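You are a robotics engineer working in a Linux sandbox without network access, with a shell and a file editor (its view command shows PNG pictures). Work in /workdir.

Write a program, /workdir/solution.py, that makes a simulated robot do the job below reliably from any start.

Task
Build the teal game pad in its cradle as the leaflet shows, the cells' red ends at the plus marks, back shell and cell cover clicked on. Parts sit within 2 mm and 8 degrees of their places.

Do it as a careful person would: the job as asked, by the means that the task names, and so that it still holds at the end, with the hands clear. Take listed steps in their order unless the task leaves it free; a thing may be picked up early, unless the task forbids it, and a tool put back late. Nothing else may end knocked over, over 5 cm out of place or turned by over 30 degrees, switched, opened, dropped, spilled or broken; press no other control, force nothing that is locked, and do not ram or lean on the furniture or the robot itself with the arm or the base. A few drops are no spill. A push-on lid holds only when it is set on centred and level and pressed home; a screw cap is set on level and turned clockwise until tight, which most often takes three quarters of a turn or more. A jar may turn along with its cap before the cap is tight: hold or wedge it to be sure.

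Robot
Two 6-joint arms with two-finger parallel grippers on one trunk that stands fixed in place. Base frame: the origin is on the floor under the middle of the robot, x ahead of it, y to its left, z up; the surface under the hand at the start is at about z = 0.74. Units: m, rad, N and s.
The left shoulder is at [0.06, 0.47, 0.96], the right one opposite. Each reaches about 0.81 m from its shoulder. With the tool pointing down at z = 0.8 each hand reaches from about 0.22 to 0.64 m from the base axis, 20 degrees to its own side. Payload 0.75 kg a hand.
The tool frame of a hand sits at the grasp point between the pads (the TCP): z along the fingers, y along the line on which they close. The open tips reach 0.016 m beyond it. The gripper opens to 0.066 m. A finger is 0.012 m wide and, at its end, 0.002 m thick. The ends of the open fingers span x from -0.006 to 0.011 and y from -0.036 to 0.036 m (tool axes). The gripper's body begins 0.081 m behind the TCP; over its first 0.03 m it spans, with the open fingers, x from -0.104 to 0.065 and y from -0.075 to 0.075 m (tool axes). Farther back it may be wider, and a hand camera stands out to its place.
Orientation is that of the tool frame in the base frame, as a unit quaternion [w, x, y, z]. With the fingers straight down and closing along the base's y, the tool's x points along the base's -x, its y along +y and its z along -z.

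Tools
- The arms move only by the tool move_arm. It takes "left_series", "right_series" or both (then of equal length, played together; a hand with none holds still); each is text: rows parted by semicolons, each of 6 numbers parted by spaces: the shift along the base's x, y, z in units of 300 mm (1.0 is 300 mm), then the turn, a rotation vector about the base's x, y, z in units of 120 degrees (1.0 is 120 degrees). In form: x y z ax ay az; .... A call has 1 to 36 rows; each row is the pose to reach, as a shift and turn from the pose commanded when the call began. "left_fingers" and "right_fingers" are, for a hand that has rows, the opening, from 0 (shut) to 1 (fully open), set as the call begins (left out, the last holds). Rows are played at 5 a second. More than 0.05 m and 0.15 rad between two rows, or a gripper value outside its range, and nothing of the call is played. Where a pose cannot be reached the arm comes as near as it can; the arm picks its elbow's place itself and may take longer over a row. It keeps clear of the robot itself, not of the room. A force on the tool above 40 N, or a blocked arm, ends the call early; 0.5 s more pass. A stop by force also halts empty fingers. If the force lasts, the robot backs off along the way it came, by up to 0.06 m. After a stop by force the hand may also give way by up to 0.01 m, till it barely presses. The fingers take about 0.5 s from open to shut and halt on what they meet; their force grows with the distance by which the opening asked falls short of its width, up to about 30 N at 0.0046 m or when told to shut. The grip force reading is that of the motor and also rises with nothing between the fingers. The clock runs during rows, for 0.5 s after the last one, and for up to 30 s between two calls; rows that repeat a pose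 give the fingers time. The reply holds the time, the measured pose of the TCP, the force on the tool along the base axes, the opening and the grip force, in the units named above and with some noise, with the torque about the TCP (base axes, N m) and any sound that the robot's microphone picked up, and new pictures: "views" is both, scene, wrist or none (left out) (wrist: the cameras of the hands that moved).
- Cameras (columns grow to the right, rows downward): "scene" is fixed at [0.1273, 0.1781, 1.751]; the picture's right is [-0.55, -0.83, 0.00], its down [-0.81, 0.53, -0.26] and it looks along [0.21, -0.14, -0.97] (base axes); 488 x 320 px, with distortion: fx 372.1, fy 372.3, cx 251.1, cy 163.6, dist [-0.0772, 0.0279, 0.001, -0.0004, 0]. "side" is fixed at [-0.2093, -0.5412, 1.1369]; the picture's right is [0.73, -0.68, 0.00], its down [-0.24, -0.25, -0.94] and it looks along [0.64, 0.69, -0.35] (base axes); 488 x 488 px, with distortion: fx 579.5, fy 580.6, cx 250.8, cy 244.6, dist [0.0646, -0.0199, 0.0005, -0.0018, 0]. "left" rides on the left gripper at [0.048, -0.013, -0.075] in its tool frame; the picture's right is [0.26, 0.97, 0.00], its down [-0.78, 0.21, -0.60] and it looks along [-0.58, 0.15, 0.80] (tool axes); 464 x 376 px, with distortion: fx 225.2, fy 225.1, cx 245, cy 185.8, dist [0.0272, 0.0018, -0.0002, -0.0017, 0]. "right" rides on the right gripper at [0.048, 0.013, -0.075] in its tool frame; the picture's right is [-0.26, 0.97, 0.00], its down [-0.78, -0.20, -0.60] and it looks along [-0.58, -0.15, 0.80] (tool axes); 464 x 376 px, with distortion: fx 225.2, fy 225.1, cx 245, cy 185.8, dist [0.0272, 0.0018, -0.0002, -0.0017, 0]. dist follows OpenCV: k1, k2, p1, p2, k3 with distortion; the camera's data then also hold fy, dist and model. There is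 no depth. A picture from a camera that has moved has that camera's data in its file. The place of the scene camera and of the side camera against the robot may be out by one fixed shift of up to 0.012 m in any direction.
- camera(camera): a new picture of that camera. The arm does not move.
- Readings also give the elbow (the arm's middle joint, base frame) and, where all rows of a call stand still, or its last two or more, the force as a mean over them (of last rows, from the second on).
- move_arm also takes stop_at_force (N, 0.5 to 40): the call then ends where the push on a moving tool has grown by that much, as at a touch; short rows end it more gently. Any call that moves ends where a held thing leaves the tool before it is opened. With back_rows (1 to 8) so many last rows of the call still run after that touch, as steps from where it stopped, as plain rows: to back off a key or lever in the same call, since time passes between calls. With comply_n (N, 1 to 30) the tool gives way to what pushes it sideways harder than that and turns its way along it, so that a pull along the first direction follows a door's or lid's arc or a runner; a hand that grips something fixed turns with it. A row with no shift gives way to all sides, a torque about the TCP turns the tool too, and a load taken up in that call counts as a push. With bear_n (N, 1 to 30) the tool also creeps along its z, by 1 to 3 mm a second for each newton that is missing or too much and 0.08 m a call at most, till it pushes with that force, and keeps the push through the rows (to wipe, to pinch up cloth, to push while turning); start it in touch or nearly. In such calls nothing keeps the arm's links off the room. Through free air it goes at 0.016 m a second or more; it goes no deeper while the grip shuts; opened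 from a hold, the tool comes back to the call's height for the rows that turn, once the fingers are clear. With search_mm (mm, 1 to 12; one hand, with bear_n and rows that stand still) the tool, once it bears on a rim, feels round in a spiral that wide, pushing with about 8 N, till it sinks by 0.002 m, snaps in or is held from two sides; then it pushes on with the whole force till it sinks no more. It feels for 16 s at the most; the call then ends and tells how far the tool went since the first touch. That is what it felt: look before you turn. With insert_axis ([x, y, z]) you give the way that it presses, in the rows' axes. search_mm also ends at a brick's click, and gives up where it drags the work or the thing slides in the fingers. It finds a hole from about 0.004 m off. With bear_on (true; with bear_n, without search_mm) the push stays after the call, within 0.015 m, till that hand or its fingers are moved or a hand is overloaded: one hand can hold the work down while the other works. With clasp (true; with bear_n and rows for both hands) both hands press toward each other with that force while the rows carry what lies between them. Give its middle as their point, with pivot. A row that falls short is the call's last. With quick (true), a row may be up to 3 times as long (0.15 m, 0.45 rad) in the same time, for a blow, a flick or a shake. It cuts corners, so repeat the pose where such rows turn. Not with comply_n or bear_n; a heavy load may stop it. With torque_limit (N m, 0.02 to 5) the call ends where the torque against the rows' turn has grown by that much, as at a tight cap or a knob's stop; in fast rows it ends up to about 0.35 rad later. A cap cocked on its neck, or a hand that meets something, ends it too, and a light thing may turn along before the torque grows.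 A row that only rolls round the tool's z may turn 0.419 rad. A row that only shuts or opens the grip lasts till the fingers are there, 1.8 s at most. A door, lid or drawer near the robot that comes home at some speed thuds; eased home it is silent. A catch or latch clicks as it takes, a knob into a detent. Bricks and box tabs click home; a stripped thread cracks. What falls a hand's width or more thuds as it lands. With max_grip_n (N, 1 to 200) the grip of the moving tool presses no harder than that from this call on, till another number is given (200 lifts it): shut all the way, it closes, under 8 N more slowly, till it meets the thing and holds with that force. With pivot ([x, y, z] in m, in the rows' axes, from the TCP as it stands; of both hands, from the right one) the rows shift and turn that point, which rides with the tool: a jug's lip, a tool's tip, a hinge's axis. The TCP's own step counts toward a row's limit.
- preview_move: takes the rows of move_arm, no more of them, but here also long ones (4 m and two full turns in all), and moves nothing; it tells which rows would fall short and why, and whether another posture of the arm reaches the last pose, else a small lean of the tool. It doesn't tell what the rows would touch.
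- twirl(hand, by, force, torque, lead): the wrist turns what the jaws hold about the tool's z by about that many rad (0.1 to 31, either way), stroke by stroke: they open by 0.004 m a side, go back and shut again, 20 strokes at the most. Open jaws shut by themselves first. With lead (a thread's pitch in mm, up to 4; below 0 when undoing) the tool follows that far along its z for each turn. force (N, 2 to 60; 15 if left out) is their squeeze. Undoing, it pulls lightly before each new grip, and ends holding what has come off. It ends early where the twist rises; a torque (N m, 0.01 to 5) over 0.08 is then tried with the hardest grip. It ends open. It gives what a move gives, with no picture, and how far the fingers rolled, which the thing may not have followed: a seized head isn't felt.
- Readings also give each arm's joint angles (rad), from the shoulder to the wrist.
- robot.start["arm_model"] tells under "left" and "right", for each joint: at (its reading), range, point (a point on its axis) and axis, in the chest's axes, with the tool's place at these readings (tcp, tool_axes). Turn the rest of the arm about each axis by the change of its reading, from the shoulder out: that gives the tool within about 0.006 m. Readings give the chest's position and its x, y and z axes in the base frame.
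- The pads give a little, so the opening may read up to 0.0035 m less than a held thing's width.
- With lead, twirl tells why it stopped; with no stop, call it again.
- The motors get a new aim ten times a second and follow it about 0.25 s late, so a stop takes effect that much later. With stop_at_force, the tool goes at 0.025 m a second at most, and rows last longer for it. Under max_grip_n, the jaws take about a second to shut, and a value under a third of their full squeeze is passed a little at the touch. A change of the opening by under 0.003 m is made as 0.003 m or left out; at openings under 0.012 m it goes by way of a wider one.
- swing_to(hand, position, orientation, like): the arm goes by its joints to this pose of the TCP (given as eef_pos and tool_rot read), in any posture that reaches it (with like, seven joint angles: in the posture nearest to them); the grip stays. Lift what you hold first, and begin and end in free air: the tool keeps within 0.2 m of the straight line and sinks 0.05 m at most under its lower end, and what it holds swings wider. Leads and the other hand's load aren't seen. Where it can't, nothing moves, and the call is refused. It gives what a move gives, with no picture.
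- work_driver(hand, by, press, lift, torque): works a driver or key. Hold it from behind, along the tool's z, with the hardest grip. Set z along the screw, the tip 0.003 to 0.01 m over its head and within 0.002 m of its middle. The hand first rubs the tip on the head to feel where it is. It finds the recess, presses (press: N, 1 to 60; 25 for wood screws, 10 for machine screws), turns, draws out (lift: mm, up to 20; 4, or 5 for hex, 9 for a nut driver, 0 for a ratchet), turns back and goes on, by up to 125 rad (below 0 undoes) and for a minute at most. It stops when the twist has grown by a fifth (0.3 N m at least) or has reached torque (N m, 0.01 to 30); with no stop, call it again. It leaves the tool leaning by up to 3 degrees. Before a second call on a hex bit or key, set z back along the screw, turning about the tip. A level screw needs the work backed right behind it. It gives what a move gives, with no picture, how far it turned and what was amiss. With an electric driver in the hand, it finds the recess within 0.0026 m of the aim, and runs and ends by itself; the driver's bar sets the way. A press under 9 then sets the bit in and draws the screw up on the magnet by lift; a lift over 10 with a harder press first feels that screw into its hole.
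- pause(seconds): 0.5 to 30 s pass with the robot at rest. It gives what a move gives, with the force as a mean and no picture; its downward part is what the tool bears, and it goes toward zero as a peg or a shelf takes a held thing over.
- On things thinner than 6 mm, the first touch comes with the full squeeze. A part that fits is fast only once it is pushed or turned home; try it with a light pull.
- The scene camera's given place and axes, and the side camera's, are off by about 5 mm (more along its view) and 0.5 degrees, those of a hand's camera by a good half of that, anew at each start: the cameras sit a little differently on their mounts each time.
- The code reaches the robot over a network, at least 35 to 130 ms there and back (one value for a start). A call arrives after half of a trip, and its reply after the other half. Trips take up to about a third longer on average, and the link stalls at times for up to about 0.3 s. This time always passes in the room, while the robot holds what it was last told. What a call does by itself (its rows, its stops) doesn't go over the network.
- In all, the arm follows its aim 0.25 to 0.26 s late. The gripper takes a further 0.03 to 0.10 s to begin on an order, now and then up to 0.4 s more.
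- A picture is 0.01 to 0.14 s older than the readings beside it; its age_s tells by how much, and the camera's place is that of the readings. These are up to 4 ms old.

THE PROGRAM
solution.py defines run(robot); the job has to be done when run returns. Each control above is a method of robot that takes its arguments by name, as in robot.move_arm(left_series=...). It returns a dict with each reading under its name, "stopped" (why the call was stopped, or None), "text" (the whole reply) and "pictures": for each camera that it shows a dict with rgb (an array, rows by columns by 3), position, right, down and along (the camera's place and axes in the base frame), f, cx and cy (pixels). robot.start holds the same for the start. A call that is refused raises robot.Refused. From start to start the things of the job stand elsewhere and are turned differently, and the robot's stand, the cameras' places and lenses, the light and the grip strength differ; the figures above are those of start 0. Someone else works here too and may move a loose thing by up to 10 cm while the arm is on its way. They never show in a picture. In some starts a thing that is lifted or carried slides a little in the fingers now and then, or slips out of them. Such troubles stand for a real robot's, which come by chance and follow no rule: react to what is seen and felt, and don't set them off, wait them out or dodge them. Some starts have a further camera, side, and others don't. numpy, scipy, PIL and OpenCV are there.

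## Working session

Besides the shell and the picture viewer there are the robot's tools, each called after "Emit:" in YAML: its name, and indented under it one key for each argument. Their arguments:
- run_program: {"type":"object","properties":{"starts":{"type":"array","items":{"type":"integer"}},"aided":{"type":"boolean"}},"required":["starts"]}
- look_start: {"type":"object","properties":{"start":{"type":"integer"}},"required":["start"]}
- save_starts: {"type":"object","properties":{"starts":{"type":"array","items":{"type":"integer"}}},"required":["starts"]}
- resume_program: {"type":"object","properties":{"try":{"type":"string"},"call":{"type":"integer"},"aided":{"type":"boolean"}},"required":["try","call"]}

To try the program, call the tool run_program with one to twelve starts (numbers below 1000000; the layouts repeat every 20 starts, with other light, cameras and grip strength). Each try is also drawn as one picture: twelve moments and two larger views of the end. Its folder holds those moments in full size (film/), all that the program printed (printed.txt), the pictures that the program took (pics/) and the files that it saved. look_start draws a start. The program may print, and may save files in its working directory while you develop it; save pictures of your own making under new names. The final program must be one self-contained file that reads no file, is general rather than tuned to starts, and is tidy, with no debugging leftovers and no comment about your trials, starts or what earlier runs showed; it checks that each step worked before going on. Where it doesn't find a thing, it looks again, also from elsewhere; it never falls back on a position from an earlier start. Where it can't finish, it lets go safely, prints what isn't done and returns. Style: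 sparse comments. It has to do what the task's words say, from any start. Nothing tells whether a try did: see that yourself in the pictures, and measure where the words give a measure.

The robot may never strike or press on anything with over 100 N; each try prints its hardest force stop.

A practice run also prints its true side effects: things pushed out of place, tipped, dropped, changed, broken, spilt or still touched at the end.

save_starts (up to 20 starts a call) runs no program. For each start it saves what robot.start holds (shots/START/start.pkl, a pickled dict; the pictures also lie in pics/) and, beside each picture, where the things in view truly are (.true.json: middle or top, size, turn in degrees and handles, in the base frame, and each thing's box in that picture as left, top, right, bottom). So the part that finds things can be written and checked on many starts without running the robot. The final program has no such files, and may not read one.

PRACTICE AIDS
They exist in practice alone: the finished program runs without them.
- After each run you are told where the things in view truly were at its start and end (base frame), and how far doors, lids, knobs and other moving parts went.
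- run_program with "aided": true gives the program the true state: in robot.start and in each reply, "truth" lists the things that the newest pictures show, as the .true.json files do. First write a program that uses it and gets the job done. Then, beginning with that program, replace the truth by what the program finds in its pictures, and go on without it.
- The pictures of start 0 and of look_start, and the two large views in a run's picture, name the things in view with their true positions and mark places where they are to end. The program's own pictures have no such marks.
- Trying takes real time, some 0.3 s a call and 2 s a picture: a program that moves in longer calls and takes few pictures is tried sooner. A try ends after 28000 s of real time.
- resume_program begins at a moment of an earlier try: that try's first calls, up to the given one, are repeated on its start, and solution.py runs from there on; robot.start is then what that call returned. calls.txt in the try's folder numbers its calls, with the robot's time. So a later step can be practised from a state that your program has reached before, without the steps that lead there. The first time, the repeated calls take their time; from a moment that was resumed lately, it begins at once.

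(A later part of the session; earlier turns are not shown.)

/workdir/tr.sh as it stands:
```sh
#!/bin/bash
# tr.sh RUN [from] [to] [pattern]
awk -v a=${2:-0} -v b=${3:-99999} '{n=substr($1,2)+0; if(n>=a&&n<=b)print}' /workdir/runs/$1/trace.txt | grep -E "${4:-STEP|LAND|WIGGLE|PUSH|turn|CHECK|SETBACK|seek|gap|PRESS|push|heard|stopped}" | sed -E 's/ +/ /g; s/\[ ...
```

Emit:
run_program:
  starts: [701,702,703,705,707,709]
  aided: true

```text
start 701: the program did not end by itself; ended at 740 s after 275 calls; force stops 0; side effects: none; picture: runs/041_start701/film.png
truly, at the start (base frame, m): orange round key middle [0.294, -0.371, 0.747], turned -162.0 degrees; purple round key middle [0.531, -0.047, 0.747], turned 97.0 degrees; white round key middle [0.603, -0.196, 0.747], turned -167.0 degrees; pink round key middle [0.383, 0.046, 0.747], turned 24.0 degrees; cross key middle [0.626, -0.132, 0.749], turned -153.0 degrees; menu key middle [0.335, -0.106, 0.747], turned -89.0 degrees; menu key middle [0.287, -0.028, 0.747], turned 37.0 degrees; shoulder key middle [0.504, -0.145, 0.747], turned 115.0 degrees; rumble motor middle [0.45, -0.192, 0.752], turned 22.0 degrees; shoulder key middle [0.654, -0.064, 0.747], turned 115.0 degrees; rumble motor middle [0.295, -0.126, 0.752], turned -40.0 degrees; square contact pad middle [0.536, 0.261, 0.756], turned -101.0 degrees; square contact pad middle [0.523, 0.196, 0.756], turned -101.0 degrees; narrow contact pad middle [0.514, 0.145, 0.756], turned -11.0 degrees; circuit board middle [0.396, 0.3, 0.746], turned -144.0 degrees; pad cell middle [0.392, -0.099, 0.747], turned 14.0 degrees
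truly, at the end (base frame, m): orange round key middle [0.294, -0.371, 0.747], turned -162.0 degrees; purple round key middle [0.31, 0.011, 0.747], turned -128.0 degrees; white round key middle [0.603, -0.196, 0.747], turned -167.0 degrees; pink round key middle [0.383, 0.046, 0.747], turned 24.0 degrees; cross key middle [0.534, -0.072, 0.749], turned -40.0 degrees; menu key middle [0.335, -0.106, 0.747], turned -89.0 degrees; menu key middle [0.287, -0.028, 0.747], turned 37.0 degrees; shoulder key middle [0.504, -0.145, 0.747], turned 115.0 degrees; rumble motor middle [0.45, -0.192, 0.752], turned 22.0 degrees; shoulder key middle [0.654, -0.064, 0.747], turned 115.0 degrees; rumble motor middle [0.295, -0.126, 0.752], turned -40.0 degrees; square contact pad middle [0.451, 0.251, 0.742], turned -14.0 degrees; square contact pad middle [0.386, -0.193, 0.742], turned -149.0 degrees; narrow contact pad middle [0.351, -0.148, 0.742], turned 31.0 degrees; circuit board middle [0.396, 0.3, 0.746], turned -144.0 degrees; pad cell middle [0.392, -0.099, 0.747], turned 14.0 degrees
narrow pad: dropped on purpose
narrow pad: the narrow pad does not sit right
square pad: dropped on purpose
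square pad: dropped on purpose
square pad: the square pad cannot be reached
cover: dropped on purpose
cross key: dropped on purpose

start 702: the program ran to its end; ended at 1597 s after 540 calls; force stops 1, the hardest at 40 N; side effects: none; picture: runs/041_start702/film.png
truly, at the start (base frame, m): orange round key middle [0.552, -0.323, 0.747], turned -136.0 degrees; purple round key middle [0.533, -0.073, 0.747], turned -88.0 degrees; white round key middle [0.326, -0.286, 0.747], turned -97.0 degrees; pink round key middle [0.293, 0.132, 0.747], turned -153.0 degrees; cross key middle [0.532, -0.216, 0.749], turned -148.0 degrees; menu key middle [0.299, -0.043, 0.747], turned -102.0 degrees; menu key middle [0.52, -0.29, 0.747], turned -23.0 degrees; shoulder key middle [0.449, -0.093, 0.747], turned 24.0 degrees; rumble motor middle [0.399, -0.16, 0.752], turned -1.0 degrees; shoulder key middle [0.372, 0.147, 0.747], turned -150.0 degrees; rumble motor middle [0.319, -0.084, 0.752], turned 21.0 degrees; square contact pad middle [0.468, 0.304, 0.756], turned -96.0 degrees; square contact pad middle [0.461, 0.238, 0.756], turned -96.0 degrees; narrow contact pad middle [0.456, 0.186, 0.756], turned -6.0 degrees; circuit board middle [0.595, 0.268, 0.751], turned -164.0 degrees; pad cell middle [0.382, 0.19, 0.747], turned -10.0 degrees
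truly, at the end (base frame, m): 
square pad: dropped on purpose
square pad: the square pad cannot be reached
square pad: dropped on purpose
narrow pad: dropped on purpose
narrow pad: the left arm stopped: stopped in row 2 (left hand): the force on the tool passed its limit at 40 N (the readings are from after the stop); the commanded pose is now the measured one
narrow pad: the narrow pad is not where it was
narrow pad: the grip on the narrow pad failed
pink key: dropped on purpose
shoulder key: the shoulder key is not where it was
shoulder key: the grip on the shoulder key failed
shoulder key: dropped on purpose
back shell: dropped on purpose
back shell: the left arm stopped: stopped in row 5 (left hand): the held thing left the tool; the commanded pose is now the measured one
board: dropped on purpose
motor: dropped on purpose
orange key: dropped on purpose
cover: dropped on purpose
The game pad is built.
real 1376 cpu 356 sim 1595.5 MB 1646

start 703: the program ran to its end; ended at 3833 s after 1267 calls; force stops 0; side effects: none; picture: runs/041_start703/film.png
truly, at the start (base frame, m): orange round key middle [0.307, -0.041, 0.747], turned 54.0 degrees; purple round key middle [0.563, -0.391, 0.747], turned -120.0 degrees; white round key middle [0.441, -0.432, 0.747], turned 93.0 degrees; pink round key middle [0.335, -0.422, 0.747], turned 143.0 degrees; cross key middle [0.634, -0.31, 0.749], turned 19.0 degrees; menu key middle [0.368, -0.15, 0.747], turned 139.0 degrees; menu key middle [0.497, -0.224, 0.747], turned 158.0 degrees; shoulder key middle [0.295, -0.31, 0.747], turned -25.0 degrees; rumble motor middle [0.468, -0.293, 0.752], turned -35.0 degrees; shoulder key middle [0.56, -0.22, 0.747], turned -50.0 degrees; rumble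 motor middle [0.402, -0.314, 0.752], turned -65.0 degrees; square contact pad middle [0.475, 0.206, 0.756], turned -77.0 degrees; square contact pad middle [0.49, 0.142, 0.756], turned -77.0 degrees; narrow contact pad middle [0.502, 0.092, 0.756], turned 13.0 degrees; circuit board middle [0.571, 0.25, 0.757], turned -113.0 degrees; pad cell middle [0.358, 0.039, 0.747], turned 22.0 degrees
truly, at the end (base frame, m): orange round key middle [0.307, -0.041, 0.747], turned 54.0 degrees; purple round key middle [0.563, -0.391, 0.747], turned -120.0 degrees; white round key middle [0.438, -0.391, 0.747], turned -133.0 degrees; pink round key middle [0.335, -0.422, 0.747], turned 143.0 degrees; cross key middle [0.583, -0.311, 0.749], turned 18.0 degrees; menu key middle [0.368, -0.15, 0.747], turned 142.0 degrees; menu key middle [0.497, -0.224, 0.747], turned 158.0 degrees; shoulder key middle [0.332, -0.175, 0.748], turned 104.0 degrees; rumble motor middle [0.361, -0.214, 0.752], turned 175.0 degrees; shoulder key middle [0.56, -0.22, 0.747], turned -50.0 degrees; rumble motor middle [0.489, 0.019, 0.766], turned -61.0 degrees; square contact pad middle [0.409, 0.093, 0.742], turned 30.0 degrees; square contact pad middle [0.324, -0.113, 0.742], turned 60.0 degrees; narrow contact pad middle [0.462, -0.009, 0.762], turned -135.0 degrees; circuit board middle [0.417, -0.232, 0.746], turned 75.0 degrees; pad cell middle [0.356, 0.039, 0.747], turned 23.0 degrees
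narrow pad: dropped on purpose
narrow pad: no narrow pad is to be seen
narrow pad: the narrow pad cannot be reached
narrow pad: no narrow pad is to be seen
narrow pad: no narrow pad is to be seen
narrow pad: no narrow pad is to be seen
square pad: dropped on purpose
square pad: dropped on purpose
back shell: dropped on purpose
cross key: the cross key is not where it was
cross key: no cross key is to be seen
cross key: no cross key is to be seen
cross key: no cross key is to be seen
cross key: no cross key is to be seen
cross key: no cross key is to be seen
board: dropped on purpose
shoulder key: dropped on purpose
cover: dropped on purpose
motor: dropped on purpose
white key: dropped on purpose
white key: no white key is to be seen
white key: no white key is to be seen
The game pad is built.
real 2753 cpu 626 sim 3831.2 MB 1001

start 705: the program ran to its end; ended at 2630 s after 874 calls; force stops 0; side effects: none; picture: runs/041_start705/film.png
truly, at the start (base frame, m): orange round key middle [0.307, -0.152, 0.747], turned -14.0 degrees; purple round key middle [0.486, -0.255, 0.747], turned -166.0 degrees; white round key middle [0.664, -0.296, 0.747], turned 3.0 degrees; pink round key middle [0.324, -0.111, 0.747], turned -174.0 degrees; cross key middle [0.434, -0.17, 0.749], turned 52.0 degrees; menu key middle [0.554, -0.228, 0.747], turned 119.0 degrees; menu key middle [0.595, -0.317, 0.747], turned 95.0 degrees; shoulder key middle [0.38, -0.32, 0.747], turned 44.0 degrees; rumble motor middle [0.514, -0.173, 0.752], turned 10.0 degrees; shoulder key middle [0.428, -0.259, 0.747], turned -74.0 degrees; rumble motor middle [0.36, -0.083, 0.752], turned -32.0 degrees; square contact pad middle [0.468, 0.272, 0.756], turned -88.0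 degrees; square contact pad middle [0.47, 0.206, 0.756], turned -88.0 degrees; narrow contact pad middle [0.472, 0.154, 0.756], turned 2.0 degrees; circuit board middle [0.371, 0.26, 0.757], turned -49.0 degrees; pad cell middle [0.342, 0.107, 0.747], turned 60.0 degrees
truly, at the end (base frame, m): orange round key middle [0.287, -0.159, 0.747], turned -11.0 degrees; purple round key middle [0.486, -0.255, 0.747], turned -166.0 degrees; white round key middle [0.448, -0.053, 0.753], turned 112.0 degrees; pink round key middle [0.315, -0.13, 0.747], turned -169.0 degrees; cross key middle [0.439, -0.169, 0.749], turned 53.0 degrees; menu key middle [0.554, -0.228, 0.747], turned 119.0 degrees; menu key middle [0.595, -0.317, 0.747], turned 95.0 degrees; shoulder key middle [0.38, -0.32, 0.747], turned 44.0 degrees; rumble motor middle [0.514, -0.173, 0.752], turned 10.0 degrees; shoulder key middle [0.428, -0.259, 0.747], turned -74.0 degrees; rumble motor middle [0.332, 0.153, 0.758], turned -144.0 degrees; square contact pad middle [0.324, -0.042, 0.742], turned -119.0 degrees; square contact pad middle [0.384, 0.074, 0.742], turned 105.0 degrees; narrow contact pad middle [0.261, 0.185, 0.745], turned 159.0 degrees; circuit board middle [0.59, -0.156, 0.746], turned -29.0 degrees; pad cell middle [0.342, 0.107, 0.747], turned 60.0 degrees
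narrow pad: the grip on the narrow pad failed
narrow pad: the grip on the narrow pad failed
narrow pad: dropped on purpose
narrow pad: the narrow pad cannot be reached
narrow pad: the narrow pad cannot be reached
narrow pad: the narrow pad cannot be reached
square pad: dropped on purpose
square pad: dropped on purpose
square pad: the square pad cannot be reached
board: dropped on purpose
motor: dropped on purpose
motor: the grip on the motor failed
motor: the motor is not where it was
motor: the grip on the motor failed
orange key: the grip on the orange key failed
orange key: the grip on the orange key failed
orange key: the grip on the orange key failed
orange key: the grip on the orange key failed
orange key: the grip on the orange key failed
orange key: the grip on the orange key failed
pink key: the grip on the pink key failed
pink key: the grip on the pink key failed
pink key: the grip on the pink key failed
pink key: the grip on the pink key failed
pink key: the grip on the pink key failed
pink key: the grip on the pink key failed
white key: the grip on the white key failed
white key: the grip on the white key failed
white key: dropped on purpose
white key: the white key is not where it was
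white key: the white key is not where it was
white key: no white key is to be seen
cover: the grip on the cover failed
cover: the grip on the cover failed
cover: the grip on the cover failed
cover: the grip on the cover failed
cover: the grip on the cover failed
cover: the grip on the cover failed
back shell: dropped on purpose
The game pad is built.
real 1973 cpu 377 sim 2628.4 MB 960

start 707: the program ran to its end; ended at 3044 s after 961 calls; force stops 0; side effects: none; picture: runs/041_start707/film.png
truly, at the start (base frame, m): orange round key middle [0.425, -0.179, 0.747], turned 124.0 degrees; purple round key middle [0.388, -0.12, 0.747], turned 11.0 degrees; white round key middle [0.497, -0.165, 0.747], turned -46.0 degrees; pink round key middle [0.301, 0.173, 0.747], turned -2.0 degrees; cross key middle [0.569, -0.207, 0.749], turned 102.0 degrees; menu key middle [0.338, -0.063, 0.747], turned 116.0 degrees; menu key middle [0.503, -0.22, 0.747], turned 148.0 degrees; shoulder key middle [0.465, -0.267, 0.747], turned 88.0 degrees; rumble motor middle [0.274, 0.041, 0.752], turned -6.0 degrees; shoulder key middle [0.315, -0.365, 0.747], turned -139.0 degrees; rumble motor middle [0.33, -0.306, 0.752], turned -114.0 degrees; square contact pad middle [0.481, 0.257, 0.756], turned -102.0 degrees; square contact pad middle [0.467, 0.192, 0.756], turned -102.0 degrees; narrow contact pad middle [0.456, 0.141, 0.756], turned -12.0 degrees; circuit board middle [0.358, 0.111, 0.756], turned 71.0 degrees; pad cell middle [0.36, 0.078, 0.747], turned 163.0 degrees
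truly, at the end (base frame, m): orange round key middle [0.425, -0.179, 0.747], turned 124.0 degrees; purple round key middle [0.388, -0.12, 0.747], turned 11.0 degrees; white round key middle [0.497, -0.165, 0.747], turned -46.0 degrees; pink round key middle [0.301, 0.173, 0.747], turned -2.0 degrees; cross key middle [0.569, -0.207, 0.749], turned 102.0 degrees; menu key middle [0.338, -0.063, 0.747], turned 116.0 degrees; menu key middle [0.503, -0.22, 0.747], turned 148.0 degrees; shoulder key middle [0.465, -0.267, 0.747], turned 88.0 degrees; rumble motor middle [0.274, 0.041, 0.752], turned -6.0 degrees; shoulder key middle [0.315, -0.365, 0.747], turned -139.0 degrees; rumble motor middle [0.33, -0.306, 0.752], turned -114.0 degrees; square contact pad middle [0.323, -0.119, 0.742], turned -91.0 degrees; square contact pad middle [0.622, 0.191, 0.742], turned -135.0 degrees; narrow contact pad middle [0.315, -0.129, 0.746], turned -138.0 degrees; circuit board middle [0.354, -0.209, 0.746], turned 165.0 degrees; pad cell middle [0.36, 0.079, 0.747], turned 163.0 degrees
square pad: dropped on purpose
square pad: dropped on purpose
narrow pad: the narrow pad is not where it was
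narrow pad: no narrow pad is to be seen
Not done: narrow pad, orange key, cover, motor, cross key, back shell, board, menu key
real 2119 cpu 443 sim 3042.9 MB 758

start 709: the program ran to its end; ended at 1932 s after 621 calls; force stops 0; side effects: none; picture: runs/041_start709/film.png
truly, at the start (base frame, m): orange round key middle [0.316, -0.061, 0.747], turned 118.0 degrees; purple round key middle [0.366, -0.042, 0.747], turned -118.0 degrees; white round key middle [0.345, 0.053, 0.747], turned 72.0 degrees; pink round key middle [0.367, -0.119, 0.747], turned 22.0 degrees; cross key middle [0.468, -0.086, 0.749], turned -17.0 degrees; menu key middle [0.415, -0.098, 0.747], turned 2.0 degrees; menu key middle [0.553, -0.113, 0.747], turned 151.0 degrees; shoulder key middle [0.342, 0.16, 0.747], turned 4.0 degrees; rumble motor middle [0.592, 0.171, 0.752], turned 70.0 degrees; shoulder key middle [0.326, -0.184, 0.747], turned 72.0 degrees; rumble motor middle [0.27, 0.079, 0.752], turned -19.0 degrees; square contact pad middle [0.43, 0.354, 0.756], turned -97.0 degrees; square contact pad middle [0.422, 0.289, 0.756], turned -97.0 degrees; narrow contact pad middle [0.416, 0.237, 0.756], turned -7.0 degrees; circuit board middle [0.377, 0.326, 0.75], turned 84.0 degrees; pad cell middle [0.273, 0.151, 0.747], turned 28.0 degrees
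truly, at the end (base frame, m): orange round key middle [0.316, -0.061, 0.747], turned 118.0 degrees; purple round key middle [0.366, -0.042, 0.747], turned -118.0 degrees; white round key middle [0.345, 0.053, 0.747], turned 72.0 degrees; pink round key middle [0.367, -0.119, 0.747], turned 22.0 degrees; cross key middle [0.425, 0.053, 0.758], turned 90.0 degrees; menu key middle [0.338, -0.015, 0.745], turned 1.0 degrees; menu key middle [0.499, 0.181, 0.747], turned 44.0 degrees; shoulder key middle [0.311, 0.068, 0.746], turned 53.0 degrees; rumble motor middle [0.333, 0.158, 0.752], turned -162.0 degrees; shoulder key middle [0.346, 0.121, 0.748], turned 166.0 degrees; rumble motor middle [0.338, 0.18, 0.747], turned -29.0 degrees; square contact pad middle [0.568, 0.247, 0.742], turned -15.0 degrees; square contact pad middle [0.341, 0.216, 0.742], turned 74.0 degrees; narrow contact pad middle [0.298, 0.042, 0.742], turned -71.0 degrees; circuit board middle [0.452, -0.032, 0.746], turned 0.0 degrees; pad cell middle [0.273, 0.151, 0.747], turned 28.0 degrees
narrow pad: dropped on purpose
square pad: dropped on purpose
square pad: the square pad cannot be reached
square pad: dropped on purpose
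motor: dropped on purpose
motor: no motor is to be seen
cross key: dropped on purpose
cross key: no cross key is to be seen
cross key: no cross key is to be seen
cross key: no cross key is to be seen
cross key: no cross key is to be seen
cross key: no cross key is to be seen
cover: dropped on purpose
board: dropped on purpose
shoulder key: the shoulder key is not where it was
shoulder key: dropped on purpose
menu key: dropped on purpose
back shell: dropped on purpose
The game pad is built.
real 1666 cpu 488 sim 1930.9 MB 1590
```

```bash
cd /workdir; for s in 701 702 703; do echo == $s; W=230 ./tr.sh 041_start$s 0 9999 "DROP|FOUND|GIVEUP|RECOV|SETBACK|STEP" | sed 's/SETBACK dropped on purpose//' | grep -v '^\[[0-9]*\] $' | sed -E 's/ lean .*//' ; done; tail -3 runs/041_start701/trace.txt; tail -5 runs/041_start701/printed.txt; dmesg 2>/dev/null | tail -3
```

```text
== 701
[47] STEP narrow pad left 2.87 seat
[56] DROP narrow pad 1.0 [465.25 -8.8 792.84]
[65] FOUND narrow pad [465.76 -8.97 766.23] tumble 14.14 truth [([464, -6, 767], 34, -87.0)]
[71] SETBACK the narrow pad does not sit right
[71] STEP narrow pad right 4.37 seat
[82] RECOVERED narrow pad True [([462, -5, 786], 33, -87.0)]
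[88] STEP square pad left 1.61 seat
[100] DROP square pad 0.29 [534.29 191.62 805.82]
[109] FOUND square pad [534.78 191.17 758.28] tumble 1.17 truth [([530, 194, 760], 0, -124.0), ([523, 198, 756], 0, -101.0)]
[109] STEP square pad left 6.87 seat
[119] RECOVERED square pad True [([529, 194, 780], 0, -124.0), ([522, 198, 756], 0, -101.0)]
[125] STEP square pad left 7.16 relay
[142] STEP square pad right 3.24 seat
[150] DROP square pad 0.99 [472.8 -48.2 804.45]
[159] FOUND square pad [473.35 -49.01 757.42] tumble 0.14 truth [([451, 251, 742], 0, -14.0), ([471, -45, 757], 0, 0.0)]
[159] STEP square pad left inf seat
[159] STEP purple key right -92.02 relay
[184] SETBACK the square pad cannot be reached
[187] FOUND square pad [473.2 -49. 757.51] tumble 0.17 truth [([451, 251, 742], 0, -14.0), ([471, -45, 757], 0, 0.0)]
[187] STEP square pad right 41.98 seat
[206] RECOVERED square pad True [([451, 251, 742], 0, -14.0), ([474, -43, 774], 0, 0.0)]
[212] STEP cover left 3.1 seat
[220] DROP cover 0.57 [440.72 66.72 816.71]
[238] FOUND cover [405.04 120.27 741.53] tumble 0.95 truth []
[238] STEP cover left 5.78 seat
[244] RECOVERED cover True []
[254] STEP cross key right 4.26 seat
[266] DROP cross key 0.67 [526.42 -74.75 813.71]
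[275] FOUND cross key [535.87 -75.9 747.21] tumble 164.96 truth [([534, -72, 749], 161, -40.0)]
== 702
[48] STEP square pad left 3.64 seat
[56] DROP square pad 0.23 [489.15 247.99 807.05]
[65] FOUND square pad [490.96 247.73 756.31] tumble 157.54 truth [([492, 247, 757], 21, -137.0), ([461, 238, 756], 0, -96.0)]
[65] STEP square pad left 4.42 seat
[71] RECOVERED square pad True [([494, 248, 767], 49, -126.0), ([461, 239, 774], 0, -97.0)]
[77] STEP square pad left inf seat
[77] STEP board left -83.1 relay
[98] SETBACK the square pad cannot be reached
[101] FOUND square pad [480.84 250.34 753.74] tumble 15.34 truth [([482, 250, 754], 16, -144.0), ([337, 92, 742], 0, -45.0)]
[101] STEP square pad left 0.74 seat
[108] DROP square pad 0.92 [472.69 102.38 807.93]
[117] FOUND square pad [473.32 101.42 767.3] tumble 10.36 truth [([474, 101, 768], 10, -176.0), ([337, 92, 742], 0, -45.0)]
[117] STEP square pad left 2.27 seat
[131] RECOVERED square pad True [([473, 101, 786], 10, -177.0), ([337, 92, 742], 0, -45.0)]
[137] STEP narrow pad left 1.13 seat
[151] DROP narrow pad 0.0 [453.9 187.23 775.97]
[160] FOUND narrow pad [454.44 186.54 755.63] tumble 0.11 truth [([456, 187, 756], 0, -6.0)]
[160] STEP narrow pad left 1.25 seat
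[174] RECOVERED narrow pad True [([455, 188, 774], 0, -6.0)]
[178] SETBACK the left arm stopped: stopped in row 2 (left hand): the force on the tool passed its limit at 40 N (the readings are from after the stop); the commanded pose is now the measured one
[187] STEP narrow pad left 4.45 seat
[188] SETBACK the narrow pad is not where it was
[191] FOUND narrow pad [322.29 171.58 749.46] tumble 29.43 truth [([324, 172, 750], 36, -29.0)]
[191] STEP narrow pad left 4.93 seat
[200] SETBACK the grip on the narrow pad failed
[203] FOUND narrow pad [324.59 172.72 751.01] tumble 34.93 truth [([326, 172, 751], 35, -25.0)]
[203] STEP narrow pad left 5.69 seat
[209] RECOVERED narrow pad True [([325, 172, 770], 36, -25.0)]
[215] STEP pink key left 2.19 seat
[221] DROP pink key 0.0 [290.45 133.45 766.79]
[230] FOUND pink key [291.74 132.14 747.28] tumble 0.08 truth [([293, 132, 747], 0, -153.0)]
[230] STEP pink key left 2.22 seat
[236] RECOVERED pink key True [([294, 131, 766], 0, -152.0)]
[242] STEP shoulder key left 4.32 seat
[243] SETBACK the shoulder key is not where it was
[249] FOUND shoulder key [338.04 185.8 748.1] tumble 0.58 truth [([449, -93, 747], 0, 24.0), ([337, 185, 746], 90, -170.0)]
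[249] STEP shoulder key left 6.07 seat
[258] SETBACK the grip on the shoulder key failed
[261] FOUND shoulder key [335.02 193.62 747.11] tumble 90.0 truth []
[261] STEP shoulder key right 10.37 relay
[278] STEP shoulder key left 5.54 seat
[293] DROP shoulder key 0.0 [345.52 -39.98 766.51]
[303] FOUND shoulder key [354.23 -38.43 745.57] tumble 0.44 truth []
[303] STEP shoulder key left 6.2 seat
[310] RECOVERED shoulder key True []
[316] STEP back shell left 6.96 seat
[322] DROP back shell 0.0 [594.11 6.43 776.73]
[334] FOUND back shell [603.77 4.72 753.91] tumble 1.06 truth []
[334] STEP back shell left 7.8 seat
[341] RECOVERED back shell True []
[342] SETBACK the left arm stopped: stopped in row 5 (left hand): the held thing left the tool; the commanded pose is now the measured one
[353] FOUND back shell [595.03 10.63 753.7] tumble 1.28 truth []
[353] STEP back shell left 7.02 seat
[364] RECOVERED back shell True []
[370] STEP board right 7.11 seat
[378] DROP board 0.94 [460.69 34.74 812.59]
[388] FOUND board [462.66 33.66 773.06] tumble 5.01 truth []
[388] STEP board left 3.02 seat
[395] RECOVERED board True []
[406] STEP motor left 0.81 seat
[420] DROP motor 0.0 [314.19 -83.27 768.95]
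[429] FOUND motor [314.8 -83.88 751.09] tumble 0.14 truth []
[429] STEP motor left 1.01 seat
[435] RECOVERED motor True []
[441] STEP orange key right 4.49 relay
[454] STEP orange key left 1.11 seat
[462] DROP orange key 0.77 [457.17 58.68 814.29]
[480] FOUND orange key [403.97 114.21 746.61] tumble 100.21 truth []
[480] STEP orange key left 20.14 relay
[495] FOUND orange key [401.13 272.71 747.66] tumble 0.07 truth []
[495] STEP orange key left 1.02 seat
[505] RECOVERED orange key True []
[511] STEP cover left 0.89 seat
[517] DROP cover 0.0 [338.17 273.94 762.09]
[526] FOUND cover [336.98 272.78 743.5] tumble 0.72 truth []
[526] STEP cover left 1.13 seat
[532] RECOVERED cover True []
== 703
[46] STEP narrow pad left 5.57 seat
[54] DROP narrow pad 0.77 [472.37 -9.02 816.28]
[86] STEP board left -86.48 relay
[107] SETBACK no narrow pad is to be seen
[151] FOUND narrow pad [494.41 215.99 775.14] tumble 163.06 truth [([462, -8, 762], 90, -135.0)]
[151] STEP narrow pad left inf relay
[188] FOUND narrow pad [489.05 164.28 759.62] tumble 165.55 truth [([462, -8, 762], 90, -135.0)]
[188] STEP narrow pad left inf relay
[188] STEP square pad left -90.12 relay
[200] SETBACK the narrow pad cannot be reached
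[253] FOUND narrow pad [383.89 2.55 746.35] tumble 179.95 truth [([462, -8, 762], 90, -135.0)]
[253] STEP narrow pad left inf relay
[307] FOUND narrow pad [397.69 -7.08 746.05] tumble 179.97 truth [([462, -8, 762], 90, -135.0)]
[307] STEP narrow pad left inf relay
[361] SETBACK no narrow pad is to be seen
[406] SETBACK no narrow pad is to be seen
[451] FOUND narrow pad [384.04 -21.15 745.49] tumble 179.92 truth [([462, -8, 762], 90, -135.0)]
[451] STEP narrow pad left inf relay
[505] FOUND narrow pad [380.86 9.34 760.5] tumble 165.92 truth [([462, -8, 762], 90, -135.0)]
[505] STEP narrow pad left inf relay
[559] FOUND narrow pad [394.96 -9.27 746.23] tumble 179.98 truth [([462, -8, 762], 90, -135.0)]
[559] STEP narrow pad left inf relay
[613] FOUND narrow pad [397.66 -7.56 745.45] tumble 180.0 truth [([462, -8, 762], 90, -135.0)]
[613] STEP narrow pad left inf relay
[667] FOUND narrow pad [372.08 -8.03 746.05] tumble 179.99 truth [([462, -8, 762], 90, -135.0)]
[667] STEP narrow pad left inf relay
[721] FOUND narrow pad [395.44 -6.64 745.68] tumble 179.79 truth [([462, -8, 762], 90, -135.0)]
[721] STEP narrow pad left inf relay
[748] SETBACK no narrow pad is to be seen
[748] GIVEUP narrow pad [([462, -8, 762], 90, -135.0)]
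[748] STEP square pad right 2.37 seat
[755] DROP square pad 0.01 [384.75 -9.21 804.7]
[764] FOUND square pad [384.84 -9.87 741.71] tumble 0.67 truth [([475, 207, 756], 0, -77.0), ([380, -15, 742], 0, 179.0)]
[764] STEP square pad right 2.77 seat
[770] RECOVERED square pad True [([475, 207, 756], 0, -77.0), ([380, -14, 762], 0, 179.0)]
[776] STEP square pad left 5.36 seat
[796] DROP square pad 0.45 [493.93 124.26 807.1]
[805] FOUND square pad [494.49 123.94 755.04] tumble 0.12 truth [([490, 117, 756], 0, -122.0), ([324, -113, 742], 0, 60.0)]
[805] STEP square pad left 5.45 seat
[812] RECOVERED square pad True [([492, 116, 777], 0, -122.0), ([324, -113, 742], 0, 60.0)]
[819] STEP back shell right 5.87 seat
[835] DROP back shell 0.2 [586.6 -68.71 818.24]
[844] FOUND back shell [587.78 -71.58 753.56] tumble 1.41 truth []
[844] STEP back shell right 5.01 seat
[850] RECOVERED back shell True []
[859] STEP cross key right 1.74 seat
[860] SETBACK the cross key is not where it was
[887] SETBACK no cross key is to be seen
[932] SETBACK no cross key is to be seen
[950] SETBACK no cross key is to be seen
[968] SETBACK no cross key is to be seen
[986] SETBACK no cross key is to be seen
[986] GIVEUP cross key [([583, -311, 749], 0, 18.0)]
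[986] STEP board right 0.96 seat
[993] DROP board 0.21 [389.12 -191.58 812.66]
[1002] FOUND board [390.43 -186.67 745.74] tumble 0.52 truth [([384, -192, 746], 0, 152.0)]
[1002] STEP board right 1.12 seat
[1008] RECOVERED board True [([383, -193, 766], 0, 152.0)]
[1014] STEP shoulder key right 10.57 seat
[1020] DROP shoulder key 0.0 [302.64 -304.94 767.17]
[1029] FOUND shoulder key [303.65 -305.44 746.91] tumble 0.11 truth [([295, -310, 748], 0, -23.0), ([560, -220, 747], 0, -50.0)]
[1029] STEP shoulder key right 10.59 seat
[1035] RECOVERED shoulder key True [([294, -310, 768], 0, -24.0), ([560, -220, 747], 0, -50.0)]
[1041] STEP cover left 6.55 seat
[1049] DROP cover 0.3 [404.46 53.36 810.08]
[1058] FOUND cover [408.16 31. 743.48] tumble 0.7 truth []
[1058] STEP cover right 7.66 seat
[1065] RECOVERED cover True []
[1071] STEP motor right 2.81 seat
[1078] DROP motor 1.0 [477.41 25.41 791.76]
[1140] FOUND motor [625.12 278.22 745.76] tumble 90.27 truth [([468, -293, 752], 0, -35.0), ([489, 19, 766], 121, -61.0)]
[1140] STEP motor right 3.59 seat
[1147] RECOVERED motor True [([470, -293, 772], 0, -34.0), ([489, 19, 766], 121, -61.0)]
[1153] STEP white key right 5.22 seat
[1160] DROP white key 0.19 [488.77 -361.63 811.64]
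[1220] SETBACK no white key is to be seen
[1265] SETBACK no white key is to be seen
[268] SETBACK dropped on purpose
[275] seek cross key 60 0.47@[535.9 -75.9 747.2] up-0.97
[275] FOUND cross key [535.87 -75.9  747.21] tumble 164.96 truth [([534, -72, 749], 161, -40.0)]
square pad: dropped on purpose
square pad: dropped on purpose
square pad: the square pad cannot be reached
cover: dropped on purpose
cross key: dropped on purpose
```

```bash
cd /workdir; for s in 705 707 709; do echo == $s; W=200 ./tr.sh 041_start$s 0 9999 "DROP|FOUND|GIVEUP|RECOV|SETBACK|STEP" | sed 's/SETBACK dropped on purpose//' | grep -v '^\[[0-9]*\] $' | sed -E 's/ lean .*//; s/SETBACK (the )?//' | cut -c1-125 | awk 'NR<62' ; done
```

```text
== 705
[48] STEP narrow pad left 3.2 seat
[69] grip on the narrow pad failed
[72] FOUND narrow pad [475.84 148. 755.95] tumble 0.68 truth [([472, 153, 756], 0, 1.0)]
[72] STEP narrow pad left 3.22 seat
[92] grip on the narrow pad failed
[95] FOUND narrow pad [476.89 147.51 755.82] tumble 0.44 truth [([473, 153, 756], 0, 0.0)]
[95] STEP narrow pad left 3.68 seat
[111] DROP narrow pad 1.0 [467.49 -11.06 791.17]
[120] FOUND narrow pad [484.19 -11.91 757.2] tumble 179.65 truth [([481, -5, 757], 180, -83.0)]
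[120] STEP narrow pad left inf relay
[120] STEP back shell right -95.15 relay
[137] narrow pad cannot be reached
[143] FOUND narrow pad [484.18 -11.98 757.3] tumble 179.55 truth [([481, -5, 757], 180, -83.0)]
[143] STEP narrow pad left inf relay
[143] STEP cell right -96.52 relay
[156] narrow pad cannot be reached
[160] FOUND narrow pad [484.1 -12.06 757.47] tumble 179.57 truth [([481, -5, 757], 180, -83.0)]
[160] STEP narrow pad left inf relay
[160] narrow pad cannot be reached
[160] GIVEUP narrow pad [([481, -5, 757], 180, -83.0)]
[160] STEP square pad left 7.07 relay
[173] STEP square pad right 3.12 seat
[180] DROP square pad 0.0 [330.35 4.82 763.16]
[191] FOUND square pad [327.74 7.08 741.56] tumble 0.92 truth [([326, 10, 742], 0, 1.0), ([475, 202, 756], 0, -91.0)]
[191] STEP square pad right 4.51 seat
[198] RECOVERED square pad True [([327, 11, 762], 0, 1.0), ([475, 202, 756], 0, -91.0)]
[205] STEP square pad left 2.03 seat
[217] DROP square pad 1.0 [477.66 30.93 791.44]
[226] FOUND square pad [482.09 31.06 767.76] tumble 151.83 truth [([324, -42, 742], 0, -119.0), ([478, 38, 768], 32, 84.0)]
[226] STEP square pad left inf relay
[226] square pad cannot be reached
[229] FOUND square pad [482.34 30.75 767.86] tumble 31.26 truth [([324, -42, 742], 0, -119.0), ([478, 38, 768], 32, 84.0)]
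[229] STEP square pad left 9.25 seat
[247] RECOVERED square pad False [([324, -42, 742], 0, -119.0), ([476, 36, 785], 26, 89.0)]
[253] STEP board left 4.99 seat
[272] DROP board 1.0 [476.97 -9.51 798.05]
[281] FOUND board [472.19 -7.92 776.37] tumble 13.63 truth [([469, -1, 776], 13, -91.0)]
[281] STEP board right 4.44 seat
[292] RECOVERED board True [([470, 0, 794], 11, -91.0)]
[300] STEP motor left 1.7 seat
[312] DROP motor 1.0 [479.44 62.75 797.55]
[321] FOUND motor [475. 65.55 768.79] tumble 62.76 truth [([514, -173, 752], 0, 10.0), ([471, 73, 769], 66, 4.0)]
[321] STEP motor left 6.81 seat
[341] grip on the motor failed
[344] FOUND motor [470.59 66.44 767.99] tumble 10.4 truth [([514, -173, 752], 0, 10.0), ([471, 73, 770], 42, -37.0)]
[344] STEP motor left 1.59 seat
[345] motor is not where it was
[348] FOUND motor [470.16 66.69 768.41] tumble 8.39 truth [([514, -173, 752], 0, 10.0), ([471, 73, 770], 42, -37.0)]
[348] STEP motor left 1.18 seat
[368] grip on the motor failed
[371] FOUND motor [478.12 66.01 772.57] tumble 7.11 truth [([514, -173, 752], 0, 10.0), ([474, 71, 770], 7, -25.0)]
[371] STEP motor left 0.87 seat
[390] RECOVERED motor False [([514, -173, 752], 0, 10.0), ([474, 71, 790], 8, -24.0)]
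[396] STEP orange key left 7.27 seat
[404] grip on the orange key failed
[408] FOUND orange key [303.41 -160.33 748.62] tumble 2.29 truth [([303, -154, 747], 0, -12.0)]
[408] STEP orange key left 7.29 seat
[421] grip on the orange key failed
[425] FOUND orange key [300.77 -159.24 747.4] tumble 1.96 truth [([300, -154, 747], 0, -12.0)]
[425] STEP orange key left 7.29 seat
[438] grip on the orange key failed
== 707
[49] STEP square pad left 1.17 seat
[57] DROP square pad 0.4 [488.03 175.85 805.35]
[66] FOUND square pad [489.33 175.07 753.65] tumble 19.85 truth [([497, 168, 755], 20, -135.0), ([467, 192, 756], 0, -102.0)]
[66] STEP square pad left 1.98 seat
[72] RECOVERED square pad True [([499, 165, 762], 44, -135.0), ([467, 192, 775], 0, -103.0)]
[79] STEP square pad left 8.68 seat
[90] DROP square pad 0.13 [492.26 145.93 810.48]
[99] FOUND square pad [492.81 143. 753.35] tumble 14.11 truth [([501, 137, 753], 15, -134.0), ([622, 191, 742], 0, -135.0)]
[99] STEP square pad left 7.56 seat
[105] RECOVERED square pad True [([500, 137, 773], 15, -134.0), ([622, 191, 742], 0, -135.0)]
[111] STEP narrow pad left 2.22 seat
[113] narrow pad is not where it was
[166] FOUND narrow pad [666.14 -86.3 743.38] tumble 179.81 truth [([315, -129, 746], 180, -138.0)]
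[166] STEP narrow pad left inf seat
[195] FOUND narrow pad [667.68 -72.06 742.63] tumble 179.89 truth [([315, -129, 746], 180, -138.0)]
[195] STEP narrow pad left inf seat
[249] FOUND narrow pad [676.08 -151.39 742.03] tumble 179.87 truth [([315, -129, 746], 180, -138.0)]
[249] STEP narrow pad left inf relay
[304] FOUND narrow pad [676.22 -150.63 741.63] tumble 179.58 truth [([315, -129, 746], 180, -138.0)]
[304] STEP narrow pad left inf seat
[358] FOUND narrow pad [604.89 189.8 745.32] tumble 179.97 truth [([315, -129, 746], 180, -138.0)]
[358] STEP narrow pad left inf relay
[413] FOUND narrow pad [674.97 -120.69 742.61] tumble 179.26 truth [([315, -129, 746], 180, -138.0)]
[413] STEP narrow pad left inf seat
[467] FOUND narrow pad [543.67 356.57 740.95] tumble 167.74 truth [([315, -129, 746], 180, -138.0)]
[467] STEP narrow pad left inf relay
[522] FOUND narrow pad [674.97 -122.48 742.61] tumble 179.28 truth [([315, -129, 746], 180, -138.0)]
[522] STEP narrow pad left inf seat
[576] FOUND narrow pad [605.13 189.09 745.14] tumble 179.94 truth [([315, -129, 746], 180, -138.0)]
[576] STEP narrow pad left inf relay
[630] FOUND narrow pad [659.61 103.95 740.97] tumble 179.97 truth [([315, -129, 746], 180, -138.0)]
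[630] STEP narrow pad left inf seat
[684] FOUND narrow pad [640.23 11.52 743.47] tumble 179.93 truth [([315, -129, 746], 180, -138.0)]
[684] STEP narrow pad left inf seat
[713] STEP board right -91.03 relay
[725] no narrow pad is to be seen
[770] FOUND narrow pad [620.14 205.9 745.96] tumble 179.99 truth [([315, -129, 746], 180, -138.0)]
[770] STEP narrow pad left inf relay
[797] FOUND narrow pad [622.43 207.96 745.69] tumble 179.96 truth [([315, -129, 746], 180, -138.0)]
[797] STEP narrow pad left inf relay
[851] FOUND narrow pad [672.84 159.64 741.26] tumble 179.84 truth [([315, -129, 746], 180, -138.0)]
[851] STEP narrow pad left inf relay
[905] FOUND narrow pad [318.92 -102.53 745.27] tumble 179.96 truth [([315, -129, 746], 180, -138.0)]
[905] STEP narrow pad left inf relay
[959] FOUND narrow pad [602.32 185.51 763.11] tumble 159.58 truth [([315, -129, 746], 180, -138.0)]
[959] STEP narrow pad left inf relay
== 709
[49] STEP narrow pad left 0.59 seat
[56] DROP narrow pad 0.0 [418.91 238.9 775.58]
[65] FOUND narrow pad [418.75 238.57 755.51] tumble 0.3 truth [([417, 237, 756], 0, -7.0)]
[65] STEP narrow pad left 0.61 seat
[71] RECOVERED narrow pad True [([417, 235, 775], 0, -7.0)]
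[77] STEP square pad left 0.14 seat
[84] DROP square pad 0.97 [430.2 144.39 807.26]
[93] FOUND square pad [433.36 140.79 767.29] tumble 152.76 truth [([430, 354, 756], 0, -97.0), ([430, 138, 768], 32, -84.0)]
[93] STEP square pad left inf seat
[93] STEP shoulder key left -95.29 relay
[109] square pad cannot be reached
[112] FOUND square pad [433.53 140.28 768.] tumble 30.36 truth [([430, 354, 756], 0, -97.0), ([430, 138, 768], 32, -84.0)]
[112] STEP square pad left 3.18 seat
[118] RECOVERED square pad True [([430, 354, 756], 0, -97.0), ([430, 138, 788], 32, -84.0)]
[124] STEP square pad left 0.27 seat
[131] DROP square pad 0.91 [440.5 84.95 805.14]
[140] FOUND square pad [438.77 79.98 771.47] tumble 39.09 truth [([435, 78, 771], 39, 112.0), ([341, 215, 742], 0, 74.0)]
[140] STEP square pad left 5.0 seat
[150] RECOVERED square pad True [([431, 79, 788], 37, 121.0), ([341, 215, 742], 0, 74.0)]
[157] STEP motor left 0.12 seat
[164] DROP motor 0.55 [362.58 122.74 814.7]
[196] no motor is to be seen
[196] STEP motor left 1.46 seat
[215] RECOVERED motor True [([594, 167, 774], 1, 71.0), ([337, 180, 747], 90, -29.0)]
[225] STEP cross key right 3.68 seat
[237] DROP cross key 1.0 [430.41 53.55 786.28]
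[270] no cross key is to be seen
[288] no cross key is to be seen
[306] no cross key is to be seen
[351] no cross key is to be seen
[369] no cross key is to be seen
[369] GIVEUP cross key [([425, 52, 763], 17, 88.0)]
[369] STEP cover left 0.3 seat
[376] DROP cover 0.0 [257.92 229.11 764.55]
[385] FOUND cover [257.92 228.39 742.5] tumble 0.73 truth []
[385] STEP cover left 0.68 seat
[391] RECOVERED cover True []
[397] STEP board left 0.28 seat
[404] DROP board 1.0 [426.13 97.85 799.87]
[413] FOUND board [423.99 99.16 775.25] tumble 11.69 truth [([420, 98, 776], 12, -90.0)]
[413] STEP board left 0.42 seat
[419] RECOVERED board True [([420, 99, 794], 12, -90.0)]
[426] STEP shoulder key left 3.32 seat
[427] shoulder key is not where it was
[439] FOUND shoulder key [314.96 69.25 743.61] tumble 131.97 truth [([311, 68, 746], 129, 53.0), ([326, -184, 747], 0, 72.0)]
[439] STEP shoulder key right 7.81 relay
[452] STEP shoulder key left 3.62 seat
[460] DROP shoulder key 0.92 [453.85 135.82 814.65]
[472] FOUND shoulder key [420.57 149.46 760.35] tumble 89.33 truth [([311, 68, 746], 129, 53.0), ([416, 148, 761], 90, -155.0
[472] STEP shoulder key left 32.66 relay
[487] FOUND shoulder key [349.77 122.06 745.74] tumble 90.08 truth [([311, 68, 746], 129, 53.0), ([346, 121, 746], 90, -60.0)
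[487] STEP shoulder key left 15.89 relay
[506] FOUND shoulder key [352.76 121.32 747.01] tumble 0.45 truth [([311, 68, 746], 129, 53.0), ([349, 120, 748], 0, 120.0)]
[506] STEP shoulder key left 3.5 seat
[516] RECOVERED shoulder key True [([311, 68, 746], 129, 53.0), ([351, 119, 769], 0, 120.0)]
[522] STEP menu key right 4.75 relay
[535] STEP menu key left 1.29 seat
[542] DROP menu key 0.0 [342.82 5.73 765.76]
[551] FOUND menu key [343.33 -13.85 744.3] tumble 97.07 truth [([338, -15, 745], 101, 1.0), ([553, -113, 747], 0, 151.0)]
[551] STEP menu key right 7.24 relay
[569] STEP menu key left 1.71 seat
```

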